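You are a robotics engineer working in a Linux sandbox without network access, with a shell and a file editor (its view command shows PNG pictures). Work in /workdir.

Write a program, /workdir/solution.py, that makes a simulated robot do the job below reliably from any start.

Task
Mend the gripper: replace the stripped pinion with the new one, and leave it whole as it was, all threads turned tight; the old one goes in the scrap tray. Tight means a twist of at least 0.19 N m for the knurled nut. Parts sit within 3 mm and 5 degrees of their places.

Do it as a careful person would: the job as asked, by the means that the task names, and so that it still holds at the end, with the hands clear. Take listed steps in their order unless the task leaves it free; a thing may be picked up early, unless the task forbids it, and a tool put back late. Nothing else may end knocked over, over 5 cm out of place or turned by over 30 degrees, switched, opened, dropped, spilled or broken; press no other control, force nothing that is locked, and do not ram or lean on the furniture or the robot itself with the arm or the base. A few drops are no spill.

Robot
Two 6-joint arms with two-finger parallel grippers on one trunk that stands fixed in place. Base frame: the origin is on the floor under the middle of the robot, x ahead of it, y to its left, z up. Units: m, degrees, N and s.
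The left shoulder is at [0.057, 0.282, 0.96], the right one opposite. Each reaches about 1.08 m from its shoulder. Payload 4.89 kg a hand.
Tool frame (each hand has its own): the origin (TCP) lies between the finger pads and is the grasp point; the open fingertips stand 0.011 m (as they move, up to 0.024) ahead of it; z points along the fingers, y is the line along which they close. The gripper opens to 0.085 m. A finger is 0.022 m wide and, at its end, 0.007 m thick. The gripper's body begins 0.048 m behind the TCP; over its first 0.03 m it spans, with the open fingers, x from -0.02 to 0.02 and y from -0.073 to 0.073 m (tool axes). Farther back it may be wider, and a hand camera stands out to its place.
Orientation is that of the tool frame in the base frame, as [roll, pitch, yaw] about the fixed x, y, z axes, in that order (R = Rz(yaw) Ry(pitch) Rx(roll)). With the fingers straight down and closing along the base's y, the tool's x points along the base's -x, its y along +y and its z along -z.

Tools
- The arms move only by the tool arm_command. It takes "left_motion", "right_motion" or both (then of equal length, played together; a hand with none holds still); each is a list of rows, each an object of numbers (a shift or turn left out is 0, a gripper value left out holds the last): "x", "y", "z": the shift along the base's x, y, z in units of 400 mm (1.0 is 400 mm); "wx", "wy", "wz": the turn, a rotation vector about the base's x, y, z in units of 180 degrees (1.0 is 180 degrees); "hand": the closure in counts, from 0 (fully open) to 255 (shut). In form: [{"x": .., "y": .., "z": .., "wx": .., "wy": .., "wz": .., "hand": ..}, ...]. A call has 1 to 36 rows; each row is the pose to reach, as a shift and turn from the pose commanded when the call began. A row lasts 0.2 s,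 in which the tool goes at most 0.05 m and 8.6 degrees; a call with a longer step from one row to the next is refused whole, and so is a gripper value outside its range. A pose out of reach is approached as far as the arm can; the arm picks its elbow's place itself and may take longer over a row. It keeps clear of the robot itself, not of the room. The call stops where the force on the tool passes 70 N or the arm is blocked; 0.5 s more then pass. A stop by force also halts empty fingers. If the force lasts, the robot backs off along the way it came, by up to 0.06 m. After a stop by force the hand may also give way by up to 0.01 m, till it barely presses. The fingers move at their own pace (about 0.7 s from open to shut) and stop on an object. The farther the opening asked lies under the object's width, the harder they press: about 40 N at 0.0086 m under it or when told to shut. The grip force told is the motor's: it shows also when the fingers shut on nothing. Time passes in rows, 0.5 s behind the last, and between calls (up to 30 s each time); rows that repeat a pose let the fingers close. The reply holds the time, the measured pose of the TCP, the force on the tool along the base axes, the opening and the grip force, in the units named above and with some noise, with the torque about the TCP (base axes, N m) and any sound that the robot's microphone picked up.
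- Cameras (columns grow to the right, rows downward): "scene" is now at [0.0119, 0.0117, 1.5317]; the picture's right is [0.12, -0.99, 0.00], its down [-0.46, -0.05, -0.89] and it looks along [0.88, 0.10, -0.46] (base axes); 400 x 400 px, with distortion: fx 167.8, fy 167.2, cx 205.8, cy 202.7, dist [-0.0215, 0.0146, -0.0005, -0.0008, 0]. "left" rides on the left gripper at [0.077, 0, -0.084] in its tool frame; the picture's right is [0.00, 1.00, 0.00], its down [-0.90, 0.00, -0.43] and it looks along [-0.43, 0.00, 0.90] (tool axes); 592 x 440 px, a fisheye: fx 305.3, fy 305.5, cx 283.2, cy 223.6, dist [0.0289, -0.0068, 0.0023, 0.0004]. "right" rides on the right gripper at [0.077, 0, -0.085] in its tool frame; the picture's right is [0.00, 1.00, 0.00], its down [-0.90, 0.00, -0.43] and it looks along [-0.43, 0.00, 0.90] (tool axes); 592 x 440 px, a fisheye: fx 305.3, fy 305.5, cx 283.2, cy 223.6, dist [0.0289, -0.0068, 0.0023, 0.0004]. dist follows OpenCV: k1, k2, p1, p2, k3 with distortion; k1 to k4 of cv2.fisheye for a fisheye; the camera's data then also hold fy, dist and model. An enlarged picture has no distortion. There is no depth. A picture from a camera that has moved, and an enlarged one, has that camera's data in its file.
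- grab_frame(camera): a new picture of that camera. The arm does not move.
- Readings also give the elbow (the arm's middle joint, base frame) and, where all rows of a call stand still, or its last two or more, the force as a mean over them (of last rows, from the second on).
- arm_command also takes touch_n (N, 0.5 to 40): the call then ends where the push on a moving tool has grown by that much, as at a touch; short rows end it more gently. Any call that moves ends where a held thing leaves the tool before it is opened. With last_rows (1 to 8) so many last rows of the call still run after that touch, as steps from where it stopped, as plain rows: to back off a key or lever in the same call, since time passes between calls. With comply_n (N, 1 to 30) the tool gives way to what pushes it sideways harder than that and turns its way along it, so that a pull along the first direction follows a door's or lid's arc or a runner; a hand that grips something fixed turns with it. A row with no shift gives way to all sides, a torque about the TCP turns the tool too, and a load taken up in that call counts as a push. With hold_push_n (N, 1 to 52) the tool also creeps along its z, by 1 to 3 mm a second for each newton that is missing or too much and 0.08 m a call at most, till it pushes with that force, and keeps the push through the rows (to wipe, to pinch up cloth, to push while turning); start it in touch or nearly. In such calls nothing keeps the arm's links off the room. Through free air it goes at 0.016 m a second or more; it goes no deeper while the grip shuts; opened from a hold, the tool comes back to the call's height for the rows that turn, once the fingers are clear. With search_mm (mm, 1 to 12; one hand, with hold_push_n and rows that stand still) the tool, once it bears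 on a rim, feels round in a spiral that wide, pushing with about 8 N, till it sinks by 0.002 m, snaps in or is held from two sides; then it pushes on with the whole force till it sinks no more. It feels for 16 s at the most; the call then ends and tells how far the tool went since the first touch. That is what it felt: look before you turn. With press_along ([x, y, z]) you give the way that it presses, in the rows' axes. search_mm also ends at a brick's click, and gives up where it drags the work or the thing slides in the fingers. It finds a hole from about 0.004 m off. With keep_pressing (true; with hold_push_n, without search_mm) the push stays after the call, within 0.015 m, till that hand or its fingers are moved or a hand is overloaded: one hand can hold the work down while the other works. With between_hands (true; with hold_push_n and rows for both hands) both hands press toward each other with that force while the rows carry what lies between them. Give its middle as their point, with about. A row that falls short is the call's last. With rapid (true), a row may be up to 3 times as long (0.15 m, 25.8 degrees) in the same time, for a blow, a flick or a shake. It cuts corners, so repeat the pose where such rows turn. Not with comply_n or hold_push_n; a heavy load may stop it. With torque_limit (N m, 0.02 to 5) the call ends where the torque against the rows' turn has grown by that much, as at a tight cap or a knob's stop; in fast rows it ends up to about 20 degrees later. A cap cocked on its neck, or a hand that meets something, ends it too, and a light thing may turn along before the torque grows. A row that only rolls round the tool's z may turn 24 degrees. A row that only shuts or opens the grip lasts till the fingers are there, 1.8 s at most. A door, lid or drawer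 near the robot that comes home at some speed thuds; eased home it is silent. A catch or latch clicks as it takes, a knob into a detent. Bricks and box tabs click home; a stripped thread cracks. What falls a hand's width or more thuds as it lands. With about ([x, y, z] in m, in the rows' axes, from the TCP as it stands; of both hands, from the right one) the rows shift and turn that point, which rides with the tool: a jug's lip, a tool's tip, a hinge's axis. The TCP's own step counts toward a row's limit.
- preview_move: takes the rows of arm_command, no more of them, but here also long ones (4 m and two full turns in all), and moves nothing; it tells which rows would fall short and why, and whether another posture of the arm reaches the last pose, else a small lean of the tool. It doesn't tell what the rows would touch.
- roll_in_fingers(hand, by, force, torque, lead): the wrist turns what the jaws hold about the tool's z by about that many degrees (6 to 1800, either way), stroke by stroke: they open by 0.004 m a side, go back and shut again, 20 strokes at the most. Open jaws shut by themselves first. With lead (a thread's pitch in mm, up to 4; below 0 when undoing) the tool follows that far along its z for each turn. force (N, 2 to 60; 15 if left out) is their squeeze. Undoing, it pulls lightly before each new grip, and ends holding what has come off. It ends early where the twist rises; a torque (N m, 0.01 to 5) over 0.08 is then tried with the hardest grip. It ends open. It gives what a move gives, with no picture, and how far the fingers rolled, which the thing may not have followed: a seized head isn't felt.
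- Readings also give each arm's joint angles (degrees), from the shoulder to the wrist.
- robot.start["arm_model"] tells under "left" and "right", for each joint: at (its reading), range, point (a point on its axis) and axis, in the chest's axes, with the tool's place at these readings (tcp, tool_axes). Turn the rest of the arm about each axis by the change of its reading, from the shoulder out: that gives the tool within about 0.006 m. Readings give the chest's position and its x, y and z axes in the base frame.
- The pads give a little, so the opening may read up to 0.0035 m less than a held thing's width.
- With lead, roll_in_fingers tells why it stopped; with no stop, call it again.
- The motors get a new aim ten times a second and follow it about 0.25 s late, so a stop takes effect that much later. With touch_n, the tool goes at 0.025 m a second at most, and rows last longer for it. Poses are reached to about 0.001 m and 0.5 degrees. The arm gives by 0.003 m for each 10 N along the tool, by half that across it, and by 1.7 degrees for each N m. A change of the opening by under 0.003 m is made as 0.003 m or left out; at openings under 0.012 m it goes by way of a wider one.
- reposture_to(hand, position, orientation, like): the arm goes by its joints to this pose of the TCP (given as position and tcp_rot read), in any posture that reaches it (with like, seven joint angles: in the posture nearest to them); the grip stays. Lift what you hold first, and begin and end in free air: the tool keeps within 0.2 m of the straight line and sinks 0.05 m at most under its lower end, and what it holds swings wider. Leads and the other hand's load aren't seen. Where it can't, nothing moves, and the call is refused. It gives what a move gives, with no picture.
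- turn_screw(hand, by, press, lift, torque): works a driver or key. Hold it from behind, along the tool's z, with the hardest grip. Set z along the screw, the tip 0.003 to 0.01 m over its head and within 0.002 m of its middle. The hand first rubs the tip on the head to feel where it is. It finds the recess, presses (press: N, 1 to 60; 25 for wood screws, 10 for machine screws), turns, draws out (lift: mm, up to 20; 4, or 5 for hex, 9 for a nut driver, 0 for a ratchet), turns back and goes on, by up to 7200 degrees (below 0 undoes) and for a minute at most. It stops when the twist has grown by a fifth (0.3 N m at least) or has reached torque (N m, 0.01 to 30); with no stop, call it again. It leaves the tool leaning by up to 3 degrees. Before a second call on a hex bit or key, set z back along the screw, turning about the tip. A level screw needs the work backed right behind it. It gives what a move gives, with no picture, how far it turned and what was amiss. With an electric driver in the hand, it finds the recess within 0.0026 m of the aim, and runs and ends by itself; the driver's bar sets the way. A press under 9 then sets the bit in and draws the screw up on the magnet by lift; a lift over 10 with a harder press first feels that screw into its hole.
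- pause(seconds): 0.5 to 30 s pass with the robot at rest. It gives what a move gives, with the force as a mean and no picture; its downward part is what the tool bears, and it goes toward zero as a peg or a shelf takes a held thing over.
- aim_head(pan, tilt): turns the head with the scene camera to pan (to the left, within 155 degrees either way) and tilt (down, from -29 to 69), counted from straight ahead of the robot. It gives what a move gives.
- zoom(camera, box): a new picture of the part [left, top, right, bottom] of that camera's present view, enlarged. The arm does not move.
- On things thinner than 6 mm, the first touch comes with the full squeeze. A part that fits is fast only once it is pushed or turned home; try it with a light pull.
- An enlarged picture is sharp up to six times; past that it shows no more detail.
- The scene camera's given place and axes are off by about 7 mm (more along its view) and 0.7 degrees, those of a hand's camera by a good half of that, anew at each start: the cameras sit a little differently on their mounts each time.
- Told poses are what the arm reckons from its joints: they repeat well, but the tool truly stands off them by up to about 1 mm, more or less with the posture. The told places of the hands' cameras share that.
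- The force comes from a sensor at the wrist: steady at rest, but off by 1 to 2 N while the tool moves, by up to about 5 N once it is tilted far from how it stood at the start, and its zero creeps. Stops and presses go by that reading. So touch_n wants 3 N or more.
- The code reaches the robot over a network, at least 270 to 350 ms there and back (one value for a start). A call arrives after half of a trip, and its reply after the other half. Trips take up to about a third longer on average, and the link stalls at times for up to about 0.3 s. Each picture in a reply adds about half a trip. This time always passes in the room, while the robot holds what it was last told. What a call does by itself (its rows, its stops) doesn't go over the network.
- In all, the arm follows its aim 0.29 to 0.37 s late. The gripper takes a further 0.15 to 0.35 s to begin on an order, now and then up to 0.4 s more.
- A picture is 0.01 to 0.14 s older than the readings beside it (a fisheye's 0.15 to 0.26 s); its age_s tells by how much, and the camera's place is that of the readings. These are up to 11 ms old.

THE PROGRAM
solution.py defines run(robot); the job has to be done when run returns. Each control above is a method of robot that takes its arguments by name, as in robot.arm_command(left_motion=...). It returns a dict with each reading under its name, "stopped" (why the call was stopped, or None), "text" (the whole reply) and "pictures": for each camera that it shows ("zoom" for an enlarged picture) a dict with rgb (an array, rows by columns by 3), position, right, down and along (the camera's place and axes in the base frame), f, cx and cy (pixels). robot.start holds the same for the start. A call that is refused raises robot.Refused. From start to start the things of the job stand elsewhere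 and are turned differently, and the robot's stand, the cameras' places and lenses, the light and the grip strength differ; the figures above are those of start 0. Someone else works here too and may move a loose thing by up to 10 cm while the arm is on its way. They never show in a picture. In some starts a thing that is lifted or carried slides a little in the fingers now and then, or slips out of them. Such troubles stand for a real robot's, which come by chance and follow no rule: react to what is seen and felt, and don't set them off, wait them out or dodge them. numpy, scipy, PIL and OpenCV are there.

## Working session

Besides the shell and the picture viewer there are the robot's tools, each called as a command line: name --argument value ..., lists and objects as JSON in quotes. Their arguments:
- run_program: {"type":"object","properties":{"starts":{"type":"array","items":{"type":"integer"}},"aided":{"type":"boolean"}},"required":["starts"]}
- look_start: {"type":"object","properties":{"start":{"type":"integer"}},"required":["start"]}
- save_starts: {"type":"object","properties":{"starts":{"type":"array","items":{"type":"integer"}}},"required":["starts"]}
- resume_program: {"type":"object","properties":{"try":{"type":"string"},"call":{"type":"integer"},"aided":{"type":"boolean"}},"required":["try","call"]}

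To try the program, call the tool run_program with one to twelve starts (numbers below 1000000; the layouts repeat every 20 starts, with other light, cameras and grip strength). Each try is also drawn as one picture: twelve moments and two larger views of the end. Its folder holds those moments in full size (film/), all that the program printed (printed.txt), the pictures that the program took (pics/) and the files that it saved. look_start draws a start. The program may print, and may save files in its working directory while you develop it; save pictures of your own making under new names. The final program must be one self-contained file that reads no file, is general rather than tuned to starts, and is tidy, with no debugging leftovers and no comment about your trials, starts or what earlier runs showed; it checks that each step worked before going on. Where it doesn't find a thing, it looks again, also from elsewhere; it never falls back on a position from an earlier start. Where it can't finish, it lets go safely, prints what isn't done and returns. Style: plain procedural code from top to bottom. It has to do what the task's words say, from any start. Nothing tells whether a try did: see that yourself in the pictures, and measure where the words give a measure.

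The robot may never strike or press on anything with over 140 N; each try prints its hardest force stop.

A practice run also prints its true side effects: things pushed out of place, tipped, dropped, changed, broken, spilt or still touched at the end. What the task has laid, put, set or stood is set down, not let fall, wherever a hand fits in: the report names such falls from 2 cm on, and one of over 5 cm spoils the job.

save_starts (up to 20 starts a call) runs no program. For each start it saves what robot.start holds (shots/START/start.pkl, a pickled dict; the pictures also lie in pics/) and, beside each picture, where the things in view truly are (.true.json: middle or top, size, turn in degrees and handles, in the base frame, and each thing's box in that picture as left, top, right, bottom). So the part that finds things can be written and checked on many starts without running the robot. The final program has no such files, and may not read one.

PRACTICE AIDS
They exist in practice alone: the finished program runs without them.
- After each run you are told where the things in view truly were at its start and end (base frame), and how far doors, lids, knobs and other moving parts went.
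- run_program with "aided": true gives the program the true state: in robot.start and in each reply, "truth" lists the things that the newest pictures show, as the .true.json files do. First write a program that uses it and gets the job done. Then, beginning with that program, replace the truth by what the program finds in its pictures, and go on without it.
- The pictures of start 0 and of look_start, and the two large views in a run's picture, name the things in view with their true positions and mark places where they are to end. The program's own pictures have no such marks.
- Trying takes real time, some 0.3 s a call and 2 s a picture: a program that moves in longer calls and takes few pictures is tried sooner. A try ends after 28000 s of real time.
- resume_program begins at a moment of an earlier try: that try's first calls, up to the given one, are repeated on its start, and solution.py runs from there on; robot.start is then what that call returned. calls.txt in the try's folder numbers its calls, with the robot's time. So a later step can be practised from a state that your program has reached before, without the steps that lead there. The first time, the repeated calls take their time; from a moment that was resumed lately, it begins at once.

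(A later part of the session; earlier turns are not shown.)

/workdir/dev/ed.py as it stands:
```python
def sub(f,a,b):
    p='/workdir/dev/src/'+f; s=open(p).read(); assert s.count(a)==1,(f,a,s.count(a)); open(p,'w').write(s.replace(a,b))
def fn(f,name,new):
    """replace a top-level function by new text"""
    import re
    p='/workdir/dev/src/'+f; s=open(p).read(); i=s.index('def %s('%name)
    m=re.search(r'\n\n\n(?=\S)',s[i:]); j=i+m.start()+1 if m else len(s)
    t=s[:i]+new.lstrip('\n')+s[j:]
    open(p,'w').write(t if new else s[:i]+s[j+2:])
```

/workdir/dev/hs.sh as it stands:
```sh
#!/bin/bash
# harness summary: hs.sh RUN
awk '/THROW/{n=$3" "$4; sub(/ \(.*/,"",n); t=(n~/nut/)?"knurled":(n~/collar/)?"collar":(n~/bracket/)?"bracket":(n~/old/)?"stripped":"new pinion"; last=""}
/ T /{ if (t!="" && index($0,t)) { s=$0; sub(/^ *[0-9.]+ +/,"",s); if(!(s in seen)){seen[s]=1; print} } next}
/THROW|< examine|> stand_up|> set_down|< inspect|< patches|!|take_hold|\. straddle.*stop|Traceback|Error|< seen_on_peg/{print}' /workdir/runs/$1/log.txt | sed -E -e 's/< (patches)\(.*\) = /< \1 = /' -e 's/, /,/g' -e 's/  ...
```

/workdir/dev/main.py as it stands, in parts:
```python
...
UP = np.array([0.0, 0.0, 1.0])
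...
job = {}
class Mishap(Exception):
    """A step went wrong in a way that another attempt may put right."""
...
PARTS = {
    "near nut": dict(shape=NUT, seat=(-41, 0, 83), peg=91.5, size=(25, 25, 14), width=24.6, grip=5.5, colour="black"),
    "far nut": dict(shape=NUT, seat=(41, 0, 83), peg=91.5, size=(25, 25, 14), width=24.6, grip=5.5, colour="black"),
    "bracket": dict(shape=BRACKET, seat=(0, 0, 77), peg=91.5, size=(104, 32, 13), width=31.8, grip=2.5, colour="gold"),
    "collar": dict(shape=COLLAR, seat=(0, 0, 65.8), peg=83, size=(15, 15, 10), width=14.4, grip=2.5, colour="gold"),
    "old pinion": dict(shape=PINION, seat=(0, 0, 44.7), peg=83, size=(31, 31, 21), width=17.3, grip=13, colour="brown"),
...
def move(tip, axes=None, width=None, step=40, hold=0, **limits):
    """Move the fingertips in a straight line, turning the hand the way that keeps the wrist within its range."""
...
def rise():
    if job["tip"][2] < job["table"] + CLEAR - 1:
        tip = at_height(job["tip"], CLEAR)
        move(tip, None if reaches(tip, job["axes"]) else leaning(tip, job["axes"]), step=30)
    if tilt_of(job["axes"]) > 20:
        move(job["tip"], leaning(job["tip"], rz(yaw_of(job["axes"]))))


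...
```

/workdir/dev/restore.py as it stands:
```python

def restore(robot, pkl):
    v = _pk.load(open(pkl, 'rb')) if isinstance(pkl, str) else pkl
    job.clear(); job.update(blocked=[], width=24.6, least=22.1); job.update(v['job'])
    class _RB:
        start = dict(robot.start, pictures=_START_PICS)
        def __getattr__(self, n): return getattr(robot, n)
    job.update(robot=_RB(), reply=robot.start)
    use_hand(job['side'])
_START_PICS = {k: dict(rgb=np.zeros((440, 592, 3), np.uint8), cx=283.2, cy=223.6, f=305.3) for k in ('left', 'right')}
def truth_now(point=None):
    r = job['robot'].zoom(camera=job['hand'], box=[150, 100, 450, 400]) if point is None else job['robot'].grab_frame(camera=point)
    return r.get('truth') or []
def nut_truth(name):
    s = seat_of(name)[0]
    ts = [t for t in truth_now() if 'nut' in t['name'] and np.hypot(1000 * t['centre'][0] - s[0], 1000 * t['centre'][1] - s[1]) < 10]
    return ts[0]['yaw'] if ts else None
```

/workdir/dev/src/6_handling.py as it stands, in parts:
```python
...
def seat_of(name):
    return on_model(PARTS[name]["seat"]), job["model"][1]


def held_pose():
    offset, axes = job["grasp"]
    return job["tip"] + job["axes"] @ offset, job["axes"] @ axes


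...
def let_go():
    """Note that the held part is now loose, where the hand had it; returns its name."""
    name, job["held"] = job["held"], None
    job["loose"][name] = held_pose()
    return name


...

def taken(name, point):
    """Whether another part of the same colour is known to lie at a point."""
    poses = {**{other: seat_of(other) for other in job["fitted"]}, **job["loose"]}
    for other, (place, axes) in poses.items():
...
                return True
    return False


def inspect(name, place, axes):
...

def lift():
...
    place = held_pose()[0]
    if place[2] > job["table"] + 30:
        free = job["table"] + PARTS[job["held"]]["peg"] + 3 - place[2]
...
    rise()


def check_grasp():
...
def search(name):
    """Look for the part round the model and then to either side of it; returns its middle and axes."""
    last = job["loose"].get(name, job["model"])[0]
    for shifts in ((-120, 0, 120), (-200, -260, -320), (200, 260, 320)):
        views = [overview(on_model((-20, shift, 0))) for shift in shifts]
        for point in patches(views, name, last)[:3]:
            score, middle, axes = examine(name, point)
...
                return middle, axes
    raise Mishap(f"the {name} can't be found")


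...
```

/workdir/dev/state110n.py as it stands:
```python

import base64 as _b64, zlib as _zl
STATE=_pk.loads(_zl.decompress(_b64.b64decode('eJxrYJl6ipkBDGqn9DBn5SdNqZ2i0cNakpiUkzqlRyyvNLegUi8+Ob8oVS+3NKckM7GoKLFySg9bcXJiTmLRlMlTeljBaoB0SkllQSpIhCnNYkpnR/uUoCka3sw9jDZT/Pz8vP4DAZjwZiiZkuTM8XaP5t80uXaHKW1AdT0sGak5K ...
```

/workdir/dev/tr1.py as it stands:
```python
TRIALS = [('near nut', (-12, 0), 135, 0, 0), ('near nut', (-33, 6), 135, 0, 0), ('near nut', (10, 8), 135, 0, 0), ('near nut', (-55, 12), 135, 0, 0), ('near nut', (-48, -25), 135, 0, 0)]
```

```bash
cd /workdir; cat > /tmp/e1.py <<'EOF'
import sys; sys.path.insert(0,'/workdir/dev')
from ed import *
sub('6_handling.py','''            if score > (0.1 if "pinion" in name else 0.22):''','''            if score > (0.1 if "pinion" in name else 0.19) and not taken(name, middle):''')
fn('6_handling.py','taken','''
def taken(name, point):
    """Whether another part of the same colour is known to lie at a point."""
    poses = {**{other: seat_of(other) for other in job["fitted"]}, **job["loose"]}
    for other, (place, axes) in poses.items():
        if other != name and PARTS[other]["colour"] == PARTS[name]["colour"]:
            size = np.array(PARTS[other]["size"])
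            if (np.abs((point - place) @ axes - size * UP / 2) < size / 2 + [4, 4, 14]).all():
                return True
    return False
''')
fn('6_handling.py','lift','''
def lift():
    """Draw the held part straight up, gently for as long as it may be on a peg, and let it go if it is stuck."""
    place = held_pose()[0]
    if place[2] > job["table"] + 30:
        free = job["table"] + PARTS[job["held"]]["peg"] + 3 - place[2]
        start = job["tip"]
        if move(start + max(free, 8) * UP, step=4, touch_n=9):
            move(start, step=3, touch_n=15)
            raise Mishap(f"the {let_go()} is stuck")
    rise()
''')
EOF
python3 /tmp/e1.py; grep -h -E "\. lift" runs/015_start*/log.txt | awk '{print $0}' | sed -E 's/.* F \[([^]]*)\].*/\1/' | python3 -c "
import sys,numpy as np
a=np.array([[float(x) for x in l.split(',')] for l in sys.stdin]); print(len(a),a.min(0),a.max(0))"; W=200 dev/show.sh 027_start110 312 323 | grep -E "^ ?[0-9.]+ [.]"; dev/build.sh dev restore.py state110n.py x2.py tr1.py
```

```text
61 [-5.1 -0.7 -1.7] [0.9 0.8 0.6]
 313.7 . straddle 3 [867.8,-49.6,848.6] e [-0.3,0.6,0.0] R(9.4,0.2) j6 -6 F [-0.4,-0.4,0.6] Tz -0.01 w 36.1 g 0.0 
 316.0 . straddle 6 [867.8,-49.6,826.5] e [-0.3,0.6,-0.1] R(9.4,0.2) j6 -6 F [-0.5,-0.6,0.7] Tz 0.0 w 36.1 g 0.1 
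 317.8 . set_fingers 2 [867.8,-50.1,826.7] e [-0.2,0.2,0.1] R(9.4,0.1) j6 -6 F [-0.42,-1.37,0.68] Tz 0.0 w 24.3 g 36.4 
 319.3 . lift 3 [866.5,-49.9,830.4] e [-1.5,0.3,-8.4] R(9.5,0.4) j6 -6 F [-4.2,-0.7,-16.6] Tz 0.02 w 24.3 g 35.8 
 320.6 . lift 2 [867.3,-49.8,839.4] e [0.8,0.1,0.5] R(9.4,0.2) j6 -6 F [-2.3,-0.4,-17.3] Tz -0.05 w 24.3 g 35.7 
 322.8 . rise 2 [868.4,-50.4,883.9] e [1.8,-0.5,9.1] R(9.4,0.1) j6 -6 F [-0.1,-0.5,-21.6] Tz 0.0 w 24.3 g 35.4 
1311 main.py
```

resume_program --try "015_start110" --call 61 --aided true

```text
start 110: the program ran to its end; ended at 1379 s after 555 calls; force stops 0; side effects: none; picture: runs/028_start110/film.png
truly, at the start (base frame, m): rack jaw middle [0.834, -0.04, 0.817], turned -90.0 degrees; rack jaw middle [0.82, -0.06, 0.817], turned 90.0 degrees; new pinion middle [0.801, -0.249, 0.754], turned -79.0 degrees; shaft bracket middle [0.827, -0.05, 0.823], turned -90.0 degrees; knurled nut middle [0.786, -0.05, 0.83], turned -90.0 degrees; knurled nut middle [0.868, -0.05, 0.83], turned -90.0 degrees; stripped pinion middle [0.827, -0.051, 0.795], turned 0.0 degrees; grip scrap top [0.827, 0.14, 0.744], turned -90.0 degrees; planet gear middle [0.777, -0.367, 0.755], turned -90.0 degrees; motor driver middle [0.772, 0.325, 0.758], turned -90.0 degrees; planet gear middle [0.857, -0.367, 0.755], turned -90.0 degrees; spares tray middle [0.801, -0.249, 0.749], turned -79.0 degrees; range sensor middle [0.842, 0.28, 0.763], turned -90.0 degrees; hand knob middle [0.77, -0.565, 0.758], turned 0.0 degrees; scrap tray middle [0.827, 0.14, 0.749], turned -90.0 degrees; ring gear board middle [0.857, -0.465, 0.744], turned -90.0 degrees
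truly, at the end (base frame, m): rack jaw middle [0.834, -0.04, 0.817], turned -90.0 degrees; rack jaw middle [0.82, -0.061, 0.817], turned 90.0 degrees; new pinion middle [0.801, -0.249, 0.754], turned -79.0 degrees; shaft bracket middle [0.827, -0.05, 0.823], turned -91.0 degrees; knurled nut middle [0.838, -0.044, 0.836], turned -1.0 degrees; knurled nut middle [0.868, -0.05, 0.83], turned -91.0 degrees; stripped pinion middle [0.827, -0.051, 0.795], turned 0.0 degrees; grip scrap top [0.827, 0.14, 0.744], turned -90.0 degrees; gripper body middle [0.827, -0.05, 0.785], turned -90.0 degrees; leaflet middle [1.039, -0.087, 0.873], turned -82.0 degrees; spares tray middle [0.801, -0.249, 0.749], turned -79.0 degrees; planet gear middle [0.857, -0.367, 0.755], turned -90.0 degrees; planet gear middle [0.937, -0.367, 0.755], turned -90.0 degrees; planet gear middle [0.777, -0.367, 0.755], turned -90.0 degrees; scrap tray middle [0.827, 0.14, 0.749], turned -90.0 degrees; ring gear board middle [0.857, -0.465, 0.744], turned -90.0 degrees
near nut ((-12, 0), 135, 0, 0) ok at 292.9
near nut ((-33, 6), 135, 0, 0) ok at 453.5
near nut ((10, 8), 135, 0, 0) the near nut can't be found
near nut ((10, 8), 135, 0, 0) the near nut can't be found
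near nut ((10, 8), 135, 0, 0) the near nut can't be found
near nut throw failed the near nut can't be found
near nut throw failed the near nut can't be found
```

```bash
cd /workdir; W=110 dev/hs.sh 028_start110 | grep -v "< patches" | grep -v -E "! (find|stand_up)" | head -70; grep -c -E "leant|blocked" runs/028_start110/log.txt
```

```text
 144.6 THROW near nut ((-12,0),135,0,0)
 151.2 T knurled nut [814,-49,830] yaw 93.0 tilt 0
 151.2 T knurled nut [868,-50,830] yaw -90.0 tilt 0
 169.1 < examine = (0.0816,[823,-14,792],R(80,70.1))
 188.0 < examine = (0.111,[792,-78,826],R(180,95.0))
 205.3 < examine = (0.235,[813,-48,829],R(0.0,1.5))
 205.3 > stand_up(near nut,[813,-48,829],R(0.0,1.5))
 245.3 T knurled nut [767,-72,874] yaw 67.0 tilt 2
 245.3 T knurled nut [868,-50,830] yaw -91.0 tilt 0
 245.3 > set_down([729,-93,739],R(-0.2,1.3))
 262.0 T knurled nut [729,-94,747] yaw 67.0 tilt 0
 280.0 < examine = (0.365,[729,-93,746],R(0.0,0.5))
 292.9 < inspect = True
 292.9 THROW near nut ((-33,6),135,0,0)
 306.7 T knurled nut [795,-57,832] yaw 71.0 tilt 0
 306.7 < seen_on_peg = False
 327.8 < examine = (0.079,[785,-77,829],R(94,59.8))
 344.4 < examine = (0.0698,[828,-18,785],R(91,71.5))
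 361.3 < examine = (0.187,[803,-8.84,798],R(-1.9,88.5))
 386.6 < examine = (0.265,[795,-56,832],R(-1.5,3.0))
 386.6 > stand_up(near nut,[795,-56,832],R(-1.5,3.0))
 405.8 T knurled nut [767,-72,874] yaw 45.0 tilt 1
 405.8 > set_down([733,-93,739],R(-0.1,1.3))
 422.4 T knurled nut [733,-94,747] yaw 45.0 tilt 0
 440.6 < examine = (0.358,[733,-93,747],R(-128,5.5))
 453.5 < inspect = True
 453.5 THROW near nut ((10,8),135,0,0)
 468.4 T knurled nut [838,-44,836] yaw -1.0 tilt 90
 486.0 < examine = (0.0938,[785,-77,829],R(94,59.8))
 503.6 < examine = (0.115,[868,-102,752],R(-5.0,1.5))
 520.9 < examine = (0.0735,[786,-25,829],R(-91,85.0))
 546.7 < examine = (0.151,[838,-43,836],R(85,84.9))
 563.9 < examine = (0.00504,[937,53,760],R(-6.0,70.1))
 581.6 < examine = (0.0498,[779,-116,857],R(95,124.9))
 608.0 < examine = (0.0716,[870,-66,800],R(-84,91.5))
 624.1 < examine = (0.0564,[826,-99,828],R(-88,91.5))
 640.9 < examine = (0.00204,[955,-142,750],R(5.0,72.1))
 640.9 ! search the near nut can't be found
 667.5 < examine = (0.096,[786,-77,830],R(82,57.2))
 685.5 < examine = (0.024,[888,-98,753],R(176,93.0))
 703.3 < examine = (0.0987,[811,-13,819],R(178,85.1))
 729.6 < examine = (0.139,[837,-43,836],R(90,86.5))
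 747.5 < examine = (0.00252,[940,22,762],R(-130,116.5))
 764.5 < examine = (0.00371,[937,57,762],R(-7.8,72.1))
 791.1 < examine = (0.0593,[871,-66,805],R(-84,91.5))
 808.6 < examine = (0.0771,[825,-91,816],R(92,90.0))
 826.2 < examine = (0.00225,[955,-143,750],R(5.0,72.1))
 826.2 ! search the near nut can't be found
 853.9 < examine = (0.0784,[786,-77,830],R(92,56.9))
 871.4 < examine = (0.0665,[785,-25,829],R(-92,85.0))
 889.4 < examine = (0.0176,[888,-99,755],R(-173,93.0))
 915.0 < examine = (0.166,[837,-43,836],R(90,86.5))
 932.7 < examine = (0.0575,[780,-103,857],R(-88,91.5))
 950.7 < examine = (0.00178,[928,25,757],R(6.1,75.1))
 977.4 < examine = (0.0823,[826,-100,819],R(92,90.0))
 995.0 < examine = (0.000444,[878,-210,747],R(-150,23.7))
1012.9 < examine = (0.078,[849,-10,790],R(177,88.5))
1012.9 ! search the near nut can't be found
1040.3 < examine = (0.0909,[786,-77,830],R(82,57.2))
1059.3 < examine = (0.0922,[811,-13,819],R(178,85.1))
1077.2 < examine = (0.0204,[888,-98,753],R(-174,93.0))
1102.7 < examine = (0.149,[837,-43,836],R(88,85.0))
1120.4 < examine = (0.0403,[827,3.99,841],R(-83,118.7))
1138.0 < examine = (0.0812,[782,-93,814],R(-3.0,63.5))
1164.8 < examine = (0.0828,[825,-100,819],R(93,90.0))
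1182.2 < examine = (0.00197,[951,-124,755],R(5.0,72.1))
1199.6 < examine = (0.131,[858,-13,782],R(-5.1,91.5))
1199.6 ! search the near nut can't be found
1227.0 < examine = (0.0556,[773,-81,793],R(175,88.5))
1244.5 < examine = (0.0715,[785,-25,829],R(-91,85.0))
0
```

```bash
cd /workdir; ls dev dev/src; cat dev/build.sh; wc -l dev/src/*; cat dev/src/1_head.py dev/src/2_*.py
```

```text
dev:
base.py
build.sh
ctx.sh
e1.py
e2.py
e3.py
e4.py
e5.py
e6.py
e7.py
e8.py
e9.py
ed.py
g4.py
g5.py
g6.py
geo1.py
geo2.py
geo3.py
hs.sh
main.py
mkstate.py
mont.py
mounts.pkl
mounts2.pkl
off.py
parts
restore.py
rs.sh
show.sh
sim
src
src_v1
state1.py
state110.py
state110b.py
state110n.py
t1.py
t10.py
t2.py
t3.py
t4.py
t5.py
t6.py
t7.py
t8.py
t9.py
tr0.py
tr1.py
tz.py
vis0.py
wrap.py
x1.py
x2.py
x3.py
x4.py

dev/src:
1_head.py
2_shapes.py
3_vision.py
4_motion.py
5_seeing.py
6_handling.py
7_nuts.py
8_job.py
#!/bin/bash
# build.sh final | build.sh dev [extra files]
cd /workdir/dev
cat src/[1-9]*.py > main.py
if [ "$1" = final ]; then cp main.py ../solution.py; else shift; cat main.py wrap.py "$@" > ../solution.py; fi
python3 -m py_compile ../solution.py && python3 -m pyflakes main.py 2>/dev/null; wc -l main.py
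   85 dev/src/1_head.py
   54 dev/src/2_shapes.py
  192 dev/src/3_vision.py
  142 dev/src/4_motion.py
  186 dev/src/5_seeing.py
  402 dev/src/6_handling.py
  108 dev/src/7_nuts.py
  142 dev/src/8_job.py
 1311 total
"""Mend the model gripper: take it apart, swap the stripped pinion for the spare and build it up again.

Lengths are in mm and angles in degrees. A pose is a place and a matrix whose columns are its axes.
The hand's pose is that of the point between its fingertips, with z pointing back along the fingers.
A part's pose is that of the middle of its underside.
"""
from itertools import product

import cv2
import numpy as np
from scipy.ndimage import gaussian_filter, maximum_filter
from scipy.spatial.transform import Rotation

UP = np.array([0.0, 0.0, 1.0])
LEVEL = np.eye(3)
FLIP = np.diag([-1.0, 1.0, -1.0])
FINGERTIP = 23.6
CAMERA_PLACE = np.array([-77.0, 0.0, 108.1])
CAMERA_AXES = np.array([[0.0, 1.0, 0.0], [0.9026, 0.0, 0.4305], [0.4305, 0.0, -0.9026]])
TABLE = 740.0   # the table's usual height; it is measured by touch
CLEAR = 135.0   # fingertips this far above the table pass over the model, with any part in them
STROKE = 336.0  # one sweep of the wrist
ARC = 12.0      # how far a deep grip on a nut can turn either way between the flanges
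TIGHT = 0.19    # N m

job = {}


class Mishap(Exception):
    """A step went wrong in a way that another attempt may put right."""


# ---------------------------------------------------------------- geometry

def turn(vector):
    return Rotation.from_rotvec(vector, degrees=True).as_matrix()


def rz(angle):
    return turn([0, 0, angle])


def ry(angle):
    return turn([0, angle, 0])


def yaw_of(axes):
    return np.degrees(np.arctan2(axes[1, 0] - axes[0, 1], axes[0, 0] + axes[1, 1]))


def tilt_of(axes):
    return np.degrees(np.arccos(np.clip(axes[2, 2], -1, 1)))


def wrap(angle, period=360):
    return (angle + period / 2) % period - period / 2


def grid(xs, ys, z=0.0):
    x, y = np.meshgrid(xs, ys, indexing="ij")
    return np.stack([x, y, np.full(x.shape, float(z))], axis=-1)


def ring(radius, z, x=0.0, wall=False, count=40):
    """Edge samples of a level circle. A sample is a point, the edge's direction and the way it faces."""
    angles = np.linspace(0, 2 * np.pi, count, endpoint=False)
    out = np.c_[np.cos(angles), np.sin(angles), 0 * angles]
    return np.stack([radius * out + [x, 0, z], np.cross(UP, out), out if wall else 0 * out + UP], axis=1)


def line(start, end, count, facing=UP):
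    way = np.subtract(end, start)
    share = (np.arange(count)[:, None] + 0.5) / count
    return np.stack([start + share * way, 0 * share + way / np.linalg.norm(way), 0 * share + facing], axis=1)


def put(edges, place, axes=LEVEL):
    moved = edges @ axes.T
    moved[:, 0] += place
    return moved


def around(pieces, times):
    return np.concatenate([put(piece, 0, rz(360 * k / times)) for k in range(times) for piece in pieces])


# ---------------------------------------------------------------- the model gripper's parts

NUT = np.concatenate([ring(12.25, 14), ring(12.16, 5.75, wall=True), ring(3.3, 13.8, count=16)])
COLLAR = np.concatenate([ring(7.47, 9.85), ring(7.47, 0, wall=True), ring(4.0, 10.2, count=20)])
TEETH = around([line((12.2, s * 1.75, 9.8), (15.2, s * 1.2, 9.2), 3, (0.9, 0, 0.45)) for s in (-1, 1)]
               + [line((13, s * 1.72, 0.6), (15.4, s * 0.7, 0.6), 2, (1, 0, -0.2)) for s in (-1, 1)], 14)
PINION = np.concatenate([ring(8.95, 20.85), ring(4.0, 21, count=20), ring(9, 10, wall=True), TEETH])
PLATE = around([ring(3.8, 6, count=7), line((-24.5, 16, 13.1), (24.5, 16, 13.1), 16),
                line((-24.5, 13.55, 13.1), (24.5, 13.55, 13.1), 16), line((27, 16, 6), (52, 16, 6), 8),
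                line((27, -16, 6), (52, -16, 6), 8), line((51.9, -16, 0.7), (51.9, 16, 0.7), 12, (1, 0, 0)),
                line((-52, 16, 0.7), (52, 16, 0.7), 30, (0, 1, 0))], 2)
BRACKET = np.concatenate([PLATE, around([ring(3.8, 6, 41, count=16), line((51.9, -16, 6), (51.9, 16, 6), 12)], 2)])
WHOLE = np.concatenate([put(PLATE, 77 * UP), around([put(NUT, (41, 0, 83))], 2)])
BLOCK = around([line((55.05, -62, 16.5), (55.05, 62, 16.5), 24), line((-52, 65.3, 16.5), (52, 65.3, 16.5), 20),
                line((30.3, -58, 51.3), (30.3, 58, 51.3), 16), line((-28, 61.8, 51.3), (28, 61.8, 51.3), 10),
                line((24.4, -26, 54.9), (24.4, 34, 54.9), 20), ring(2.95, 82, count=7)], 2)
POSTS = around([ring(7.04, 77.1, 41)], 2)

# Boxes that the block fills, each as its lowest and its highest corner; the other half is the same, turned round.
HALF_BLOCK = np.array([[(0, -65, 0), (55, 65, 17)], [(0, -62, 42), (30, 62, 52)], [(30, -12, 0), (52, 12, 24)],
                       [(34, -7, 0), (48, 7, 77)], [(38, -3, 77), (44, 3, 92)], [(-10, 39, 52), (8, 50, 112)]], float)
BLOCK_BOXES = np.concatenate([HALF_BLOCK, np.sort(HALF_BLOCK * [-1, -1, 1], axis=1)])

# seat: the part's place on the block. peg: the height at which it comes free. grip: the fingertips' height on it.
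PARTS = {
    "near nut": dict(shape=NUT, seat=(-41, 0, 83), peg=91.5, size=(25, 25, 14), width=24.6, grip=5.5, colour="black"),
    "far nut": dict(shape=NUT, seat=(41, 0, 83), peg=91.5, size=(25, 25, 14), width=24.6, grip=5.5, colour="black"),
    "bracket": dict(shape=BRACKET, seat=(0, 0, 77), peg=91.5, size=(104, 32, 13), width=31.8, grip=2.5, colour="gold"),
    "collar": dict(shape=COLLAR, seat=(0, 0, 65.8), peg=83, size=(15, 15, 10), width=14.4, grip=2.5, colour="gold"),
    "old pinion": dict(shape=PINION, seat=(0, 0, 44.7), peg=83, size=(31, 31, 21), width=17.3, grip=13, colour="brown"),
    "new pinion": dict(shape=PINION, seat=(0, 0, 44.7), peg=83, size=(31, 31, 21), width=17.3, grip=13, colour="ivory"),
}
# The round parts as stacks of drums, each with radius, bottom and top, and their bores' radii.
DRUMS = {"nut": ([(12.25, 5.75, 14), (7.2, 0, 5.75)], 3.3), "collar": ([(7.47, 0, 10)], 4),
         "pinion": ([(11.5, 0, 10), (9, 10, 21)], 3.5)}
GEAR = around([line((12, s * 1.75, z), (15.4, s * 0.7, z), 1) for s in (-1, 1) for z in (0.4, 9.6)]
              + [line((15.8, s * 0.5, 1), (15.8, s * 0.5, 9), 2) for s in (-1, 1)], 14)
PARKING = {"near nut": (-94, -45), "far nut": (-94, 5), "collar": (-94, 52), "bracket": (-75, 100),
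           "old pinion": (-94, -45), "new pinion": (-94, -45)}
TOOTH = 360 / 14
RACK_TOP = 55
THREAD_START = 89

# Tones relative to the table's, as middle and spread of log red/green, log blue/green and log brightness.
COLOURS = {
    "table": ((0, 0, -0.15), (0.11, 0.13, 0.55)),
    "black": ((0.1, -0.03, -1.25), (0.2, 0.2, 0.45)),
    "gold": ((0.4, -1.15, -0.5), (0.25, 0.45, 0.8)),
    "brown": ((0.4, -0.55, -0.7), (0.18, 0.22, 0.7)),
    "ivory": ((0.11, -0.13, 0.15), (0.1, 0.11, 0.45)),
    "red": ((1.15, -0.2, -0.6), (0.45, 0.3, 0.8)),
    "green": ((-0.6, -0.55, -0.7), (0.35, 0.3, 0.8)),
}
```

```bash
cd /workdir; cat dev/src/3_*.py dev/src/4_*.py
```

```text
# ---------------------------------------------------------------- pictures

def mounted(view, mount):
    """The view as seen by a hand camera that is shifted, turned and scaled by mount from its drawing."""
    return dict(view, eye=view["tip"] + view["hand"] @ (CAMERA_PLACE + mount[:3]),
                axes=turn(mount[3:6]) @ CAMERA_AXES @ view["hand"].T, f=view["told f"] * (1 + mount[6] / 100))


def pixels(view, points):
    local = (points - view["eye"]) @ view["axes"].T
    return local[..., :2] / np.maximum(local[..., 2:], 1) * view["f"] + view["centre"]


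def on_plane(view, pixel, point, normal=UP):
    way = np.append((pixel - view["centre"]) / view["f"], 1) @ view["axes"]
    return view["eye"] + way * ((point - view["eye"]) @ normal) / (way @ normal)


def sample(image, spots):
    return cv2.remap(image, spots.astype(np.float32), None, cv2.INTER_LINEAR)


def blurred(view):
    if "blurred" not in view["cache"]:
        view["cache"]["blurred"] = cv2.GaussianBlur(view["rgb"].astype(np.float32), (0, 0), 1.4)
    return view["cache"]["blurred"]


def grain(view, sigma):
    """Directions of the picture's edges as doubled-angle vectors, of length near 1 on any clear edge."""
    if sigma not in view["cache"]:
        image = blurred(view)
        gx, gy = cv2.Sobel(image, -1, 1, 0, scale=0.125), cv2.Sobel(image, -1, 0, 1, scale=0.125)
        field = np.dstack([(gx * gx - gy * gy).sum(2), 2 * (gx * gy).sum(2)])
        power = (gx * gx + gy * gy).sum(2)
        noise = 4 * np.median(power) + 0.5 + image.mean(2) / 30
        field /= (np.sqrt(power * cv2.dilate(power, np.ones((5, 5)))) + noise)[..., None]
        view["cache"][sigma] = cv2.GaussianBlur(field, (0, 0), sigma)
    return view["cache"][sigma]


def behind_hand(view, points):
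    """Which points the fingers, or the part that they hold, hide from the hand's camera."""
    x, y, z = ((points - view["tip"]) @ view["hand"]).T
    shrink = CAMERA_PLACE[2] / (CAMERA_PLACE[2] - np.minimum(z, 0))
    x, y = CAMERA_PLACE[0] + (x - CAMERA_PLACE[0]) * shrink, np.abs(y) * shrink
    fingers = (z < 0) & (x > -12) & (y > view["width"] / 2 - 0.5) & (y < view["width"] / 2 + 14 + np.clip(x, 0, 30))
    return fingers | (z < -20) & (x > -view["load"][0]) & (y < view["load"][1])


def trace(view, edges):
    """Where edge samples fall in a picture: pixels, normals, which of them can be seen, and pixels per mm."""
    spots, ahead = pixels(view, np.array([edges[:, 0], edges[:, 0] + 0.1 * edges[:, 1]]))
    normals = (ahead - spots) @ [[0, 1], [-1, 0]]
    normals /= np.linalg.norm(normals, axis=1, keepdims=True) + 1e-9
    sight = view["eye"] - edges[:, 0]
    distance = np.linalg.norm(sight, axis=1)
    inside = ((spots > 4) & (spots < np.array(view["rgb"].shape[1::-1]) - 5)).all(1)
    seen = inside & ((edges[:, 2] * sight).sum(1) > 0.15 * distance) & ~behind_hand(view, edges[:, 0])
    return spots, normals, seen, view["f"] / np.median(distance)


def agreement(view, edges, shifts, blur):
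    """How well the picture's edges run along a shape's, for each of some shifts in pixels."""
    spots, normals, seen, scale = trace(view, edges)
    if seen.sum() < 8:
        return np.zeros(len(shifts))
    field = sample(grain(view, max(round(blur * scale), 1)), shifts[:, None] + spots[seen])
    x, y = normals[seen].T
    return field.reshape(len(shifts), -1) @ np.c_[x * x - y * y, 2 * x * y].ravel().astype(np.float32) / seen.sum()


def slide(view, edges, radius):
    """Slide a shape's outline over the picture; returns the best score and the shift in pixels."""
    step = np.clip(radius / 16, 0.3, 1.2)
    steps = np.arange(-radius, radius + step / 2, step) * trace(view, edges)[3]
    shifts = grid(steps, steps)[..., :2].reshape(-1, 2)
    scores = agreement(view, edges, shifts, 0.6 * step)
    return scores.max(), shifts[scores.argmax()]


def match(view, edges, reach):
    """The picture's edge across each sample: its pixel, the normal in mm per pixel, a weight, and the share that agree."""
    spots, normals, seen, scale = trace(view, edges)
    span = max(int(reach * scale), 3)
    steps = np.arange(-span - 2, span + 3)
    colours = sample(blurred(view), spots[:, None] + steps[:, None] * normals[:, None])
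    before, after = colours[:, :-2], colours[:, 2:]
    strength = np.linalg.norm(after - before, axis=2) / np.sqrt((after + before).mean(2) / 50 + 0.4)
    a, b, c = strength[:, :-2], strength[:, 1:-1], strength[:, 2:]
    merit = ((b >= a) & (b >= c)) * np.minimum(b, 8) * (1 - 0.7 * np.abs(steps[2:-2]) / span)
    best = np.arange(len(spots)), merit.argmax(1)
    offsets = (steps[2:-2] + np.clip(0.5 * (a - c) / np.minimum(a - 2 * b + c, -1e-6), -1, 1))[best]
    weights = seen * (merit[best] > 0) * np.clip((b[best] - 0.7) / 2, 0, 1)
    agree = ((weights > 0.2) & (np.abs(offsets) < max(0.25 * scale, 1.2))).sum() / max(seen.sum(), 20)
    return spots + offsets[:, None] * normals, normals / scale, weights, agree


def misses(pairs, found):
    return np.concatenate([((pixels(view, edges[:, 0]) - spots) * normals).sum(1)
                           for (view, edges), (spots, normals, _, _) in zip(pairs, found)])


def fit(scene, start, spread):
    """Robustly fit the unknowns of scene(unknowns) -> [(view, edges)]; returns them and the share of edges that agree."""
    unknowns, spread = np.array(start, float), np.array(spread, float)
    for reach in (1.2, 0.8, 0.5, 0.5):
        found = [match(view, edges, reach) for view, edges in scene(unknowns)]
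        weights = np.concatenate([entry[2] for entry in found]) ** 2
        errors = misses(scene(unknowns), found)
        slopes = np.array([misses(scene(unknowns + 0.01 * nudge), found) - errors for nudge in np.diag(spread)]) * 100
        step = np.zeros(len(spread))
        for _ in range(8):
            weighted = slopes * weights / ((reach / 4) ** 2 + (errors + step @ slopes) ** 2)
            step = -np.linalg.solve(weighted @ slopes.T + np.eye(len(spread)), weighted @ errors + (unknowns - start) / spread)
        unknowns = unknowns + step * spread
    return unknowns, np.mean([match(view, edges, 0.5)[3] for view, edges in scene(unknowns)])


def spot(view, shape, poses, radius):
    """The best of several guessed poses, each slid in its own level by up to radius; returns score, place and axes."""
    results = []
    for place, axes in poses:
        edges = put(shape, place, axes)
        score, shift = slide(view, edges, radius)
        middle = edges[:, 0].mean(0)
        results.append((score, place + on_plane(view, pixels(view, middle) + shift, middle, axes[:, 2]) - middle, axes))
    return max(results, key=lambda result: result[0])


def locate(view, shape, poses, radius, tilt=0.0001):
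    """Spot a shape and fit its pose, with about tilt degrees of freedom round its y; returns place, axes and quality."""
    _, place, axes = spot(view, shape, poses, radius)

    def pose(x):
        return place + axes @ [x[0], x[1], 0], axes @ ry(x[2]) @ rz(x[3])

    unknowns, quality = fit(lambda x: [(view, put(shape, *pose(x)))], np.zeros(4), [1, 1, tilt, 1])
    return (*pose(unknowns), quality)


def outline(name, view, middle, axes):
    """The edges of a part in any attitude, as far as the part itself doesn't hide them from the view."""
    place = middle - PARTS[name]["size"][2] / 2 * axes[:, 2]
    if name == "bracket":
        return put(BRACKET[::2], place, axes)
    drums, bore = DRUMS[name.split()[-1]]
    sight = (view["eye"] - middle) @ axes / np.linalg.norm(view["eye"] - middle)
    side = np.cross(UP, sight) / np.hypot(*sight[:2])
    edges = [ring(bore, z, count=12) for z in (0, PARTS[name]["size"][2])] + [GEAR] * ("pinion" in name)
    for radius, bottom, top in drums:
        edges += [ring(radius, z, count=int(2.5 * radius)) for z in (bottom, top)]
        edges += [line(out * side + bottom * UP, out * side + top * UP, 5) for out in (-radius, radius)]
    edges = np.concatenate(edges)
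    x, y, z = (edges[:, None, 0] + np.arange(1, 25, 1.5)[:, None] * sight).T
    hidden = sum((np.hypot(x, y) < radius - 0.1) & (z > bottom + 0.4) & (z < top - 0.4) for radius, bottom, top in drums)
    edges[:, 2] = np.outer(~hidden.any(0), sight)
    return put(edges, place, axes)


def best_poses(views, name, poses, floor, step, count):
    """Shift each guessed pose of a part through space to suit all views; returns score, middle and axes, best first."""
    steps = step * np.arange(-count, count + 1)
    offsets = np.concatenate([grid(steps, steps, 2 * z).reshape(-1, 3) for z in steps])
    results = []
    for middle, axes in poses:
        scores = np.zeros(len(offsets))
        for view in views:
            edges = outline(name, view, middle, axes)
            scores += agreement(view, edges, pixels(view, middle + offsets) - pixels(view, middle), 0.6 * step)
        scores[edges[:, 0, 2].min() + offsets[:, 2] < floor - 1.5 - step] = -1
        results.append((scores.max() / len(views), middle + offsets[scores.argmax()], axes))
    return sorted(results, key=lambda result: -result[0])


def any_pose(views, name, near, floor):
    """The pose of a part that lies in any attitude near a point and above a floor; returns score, middle and axes."""
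    if name == "bracket":
        attitudes = [rz(yaw) @ ry(pitch) @ turn([bank, 0, 0])
                     for yaw in range(-90, 90, 5) for pitch in range(-45, 46, 15) for bank in range(-40, 41, 20)]
    else:
        attitudes = [rz(yaw) @ ry(tilt) @ rz(spin) for tilt in range(0, 91 if name == "collar" else 181, 15)
                     for yaw in np.arange(0, 360, 15 / max(np.sin(np.radians(tilt)), 0.01))
                     for spin in (np.arange(0, TOOTH, 9) if "pinion" in name else [0])]
    results = best_poses(views, name, [(near, axes) for axes in attitudes], floor, 2.8 if name == "bracket" else 1.4, 6)
    for keep, size, step in ((30, 5, 0.9), (12, 3, 0.6), (6, 1.5, 0.4)):
        nudges = [turn(size * way) for way in (0 * UP, *LEVEL, *-LEVEL)]
        results = [best_poses(views, name, [(middle, axes @ nudge) for nudge in nudges], floor, step, 2)[0]
                   for _, middle, axes in results[:keep]]
        results.sort(key=lambda result: -result[0])
    return results[0]

# ---------------------------------------------------------------- moving the working hand

def reading(name):
    return np.array(job["reply"][job["hand"] + "_" + name])


def measured_pose():
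    axes = Rotation.from_euler("xyz", reading("tcp_rot"), degrees=True).as_matrix() @ FLIP
    return 1000 * reading("position") - FINGERTIP * axes[:, 2], axes


def opening():
    return 1000 * float(reading("grip_width"))


def wrist_angle():
    """The last joint's angle, signed so that it grows as the hand turns anticlockwise seen from above."""
    return job["side"] * reading("joint angles")[6]


def call(control, **arguments):
    try:
        return getattr(job["robot"], control)(**arguments)
    except job["robot"].Refused as refusal:
        raise Mishap(f"the robot refused a call ({refusal})") from refusal


def use_hand(side):
    job["side"], job["hand"] = side, "left" if side > 0 else "right"
    job["tip"], job["axes"] = measured_pose()


def play(rows, **limits):
    """Run rows of (fingertip place, turn since the call began, opening); returns whether one of the limits ended them."""
    motion = []
    for tip, spin, width in rows:
        axes = turn(spin) @ job["axes"]
        shift = tip - job["tip"] + FINGERTIP * (axes[:, 2] - job["axes"][:, 2])
        row = dict(zip(("x", "y", "z", "wx", "wy", "wz"), np.r_[shift / 400, spin / 180].tolist()))
        if width is not None:
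            row["hand"] = int(np.clip(round((87.2 - width) / 0.3466), 0, 255))
        motion.append(row)
    job["reply"] = call("arm_command", **{job["hand"] + "_motion": motion}, **limits)
    stopped = job["reply"]["stopped"]
    short = np.linalg.norm(measured_pose()[0] - tip) > 8
    job["tip"], job["axes"] = measured_pose() if stopped or short else (tip, axes)
    if job["held"] and (opening() < job["least"] - 0.5 or "left the tool" in (stopped or "")):
        name = let_go()
        raise Mishap(f"the {name} slipped out of the fingers")
    if stopped and not limits or short and not stopped:
        raise Mishap(stopped or "the arm fell short of its aim")
    return bool(stopped)


def shares(count, hold):
    count = int(np.clip(np.ceil(count), 1, 32))
    return [k / count for k in range(1, count + 1)] + [1.0] * hold


def roll(angle, rise=0.0, before=None, after=None, step=23.5, hold=0, **limits):
    """Turn the hand anticlockwise about its own axis, with the fingers set to an opening before and after."""
    axis = job["axes"][:, 2]
    rows = [(job["tip"] + share * rise * axis, share * angle * axis, None) for share in shares(abs(angle) / step, hold)]
    if before is not None:
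        rows.insert(0, (job["tip"], 0 * axis, before))
    if after is not None:
        rows.append((*rows[-1][:2], after))
    return play(rows, **limits)


def move(tip, axes=None, width=None, step=40, hold=0, **limits):
    """Move the fingertips in a straight line, turning the hand the way that keeps the wrist within its range."""
    spin = np.zeros(3)
    if axes is not None:
        heading = wrist_angle() - job["side"] * reading("joint angles")[0]
        swing = yaw_of(axes) - heading - wrap(yaw_of(job["axes"]) - heading)
        if abs(swing) > 110:
            roll(swing)
        spin = Rotation.from_matrix(axes @ job["axes"].T).as_rotvec(degrees=True)
    way = tip - job["tip"]
    count = max(np.linalg.norm(way) / step, np.linalg.norm(spin) / 8)
    return play([(job["tip"] + share * way, share * spin, width) for share in shares(count, hold)], **limits)


def set_fingers(width, hold=0):
    play([(job["tip"], np.zeros(3), width)] * (1 + hold))


def from_shoulder(place):
    return np.array([place[0] - 60, place[1] - 420 * job["side"], place[2] - 960])


def bearing(place):
    x, y, _ = from_shoulder(place)
    return np.degrees(np.arctan2(y, x))


def reaches(tip, axes):
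    """Whether the arm takes this pose with its elbow still a little bent."""
    wrist = from_shoulder(tip + (FINGERTIP + 242) * axes[:, 2])
    angle = np.arctan2(wrist[1], wrist[0]) + job["side"] * np.arcsin(134 / np.hypot(*wrist[:2]))
    ahead = np.array([np.cos(angle), np.sin(angle), 0])
    link = np.cross(axes[:, 2], np.cross(UP, ahead))
    wrist = wrist + 100 * link / np.linalg.norm(link)
    return (wrist @ ahead) ** 2 + wrist[2] ** 2 < 425 ** 2 + 392 ** 2 + 2 * 425 * 392 * np.cos(np.radians(14))


def leaning(tip, axes):
    """The axes, leant towards the shoulder by as little as lets the arm reach tip."""
    pivot = rz(bearing(tip))[:, 1]
    for lean in np.arange(0, 45, 0.5):
        if reaches(tip, turn(-lean * pivot) @ axes):
            return turn(-lean * pivot) @ axes
    raise Mishap("a place is out of reach")


def at_height(place, height):
    return np.array([place[0], place[1], job["table"] + height])


def rise():
    if job["tip"][2] < job["table"] + CLEAR - 1:
        tip = at_height(job["tip"], CLEAR)
        move(tip, None if reaches(tip, job["axes"]) else leaning(tip, job["axes"]), step=30)
    if tilt_of(job["axes"]) > 20:
        move(job["tip"], leaning(job["tip"], rz(yaw_of(job["axes"]))))


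def travel(tip, axes, width=None):
    """Go to a pose by way of a height at which the hand and its load clear the model, and come to rest there."""
    rise()
    if tip[2] < job["table"] + CLEAR - 1:
        above = at_height(tip, CLEAR)
        move(above, leaning(above, axes), width)
    move(tip, leaning(tip, axes), width, hold=1)


def step_aside():
    rise()
    move(np.array([450.0, 480.0 * job["side"], job["table"] + 340]), LEVEL, hold=1)
```

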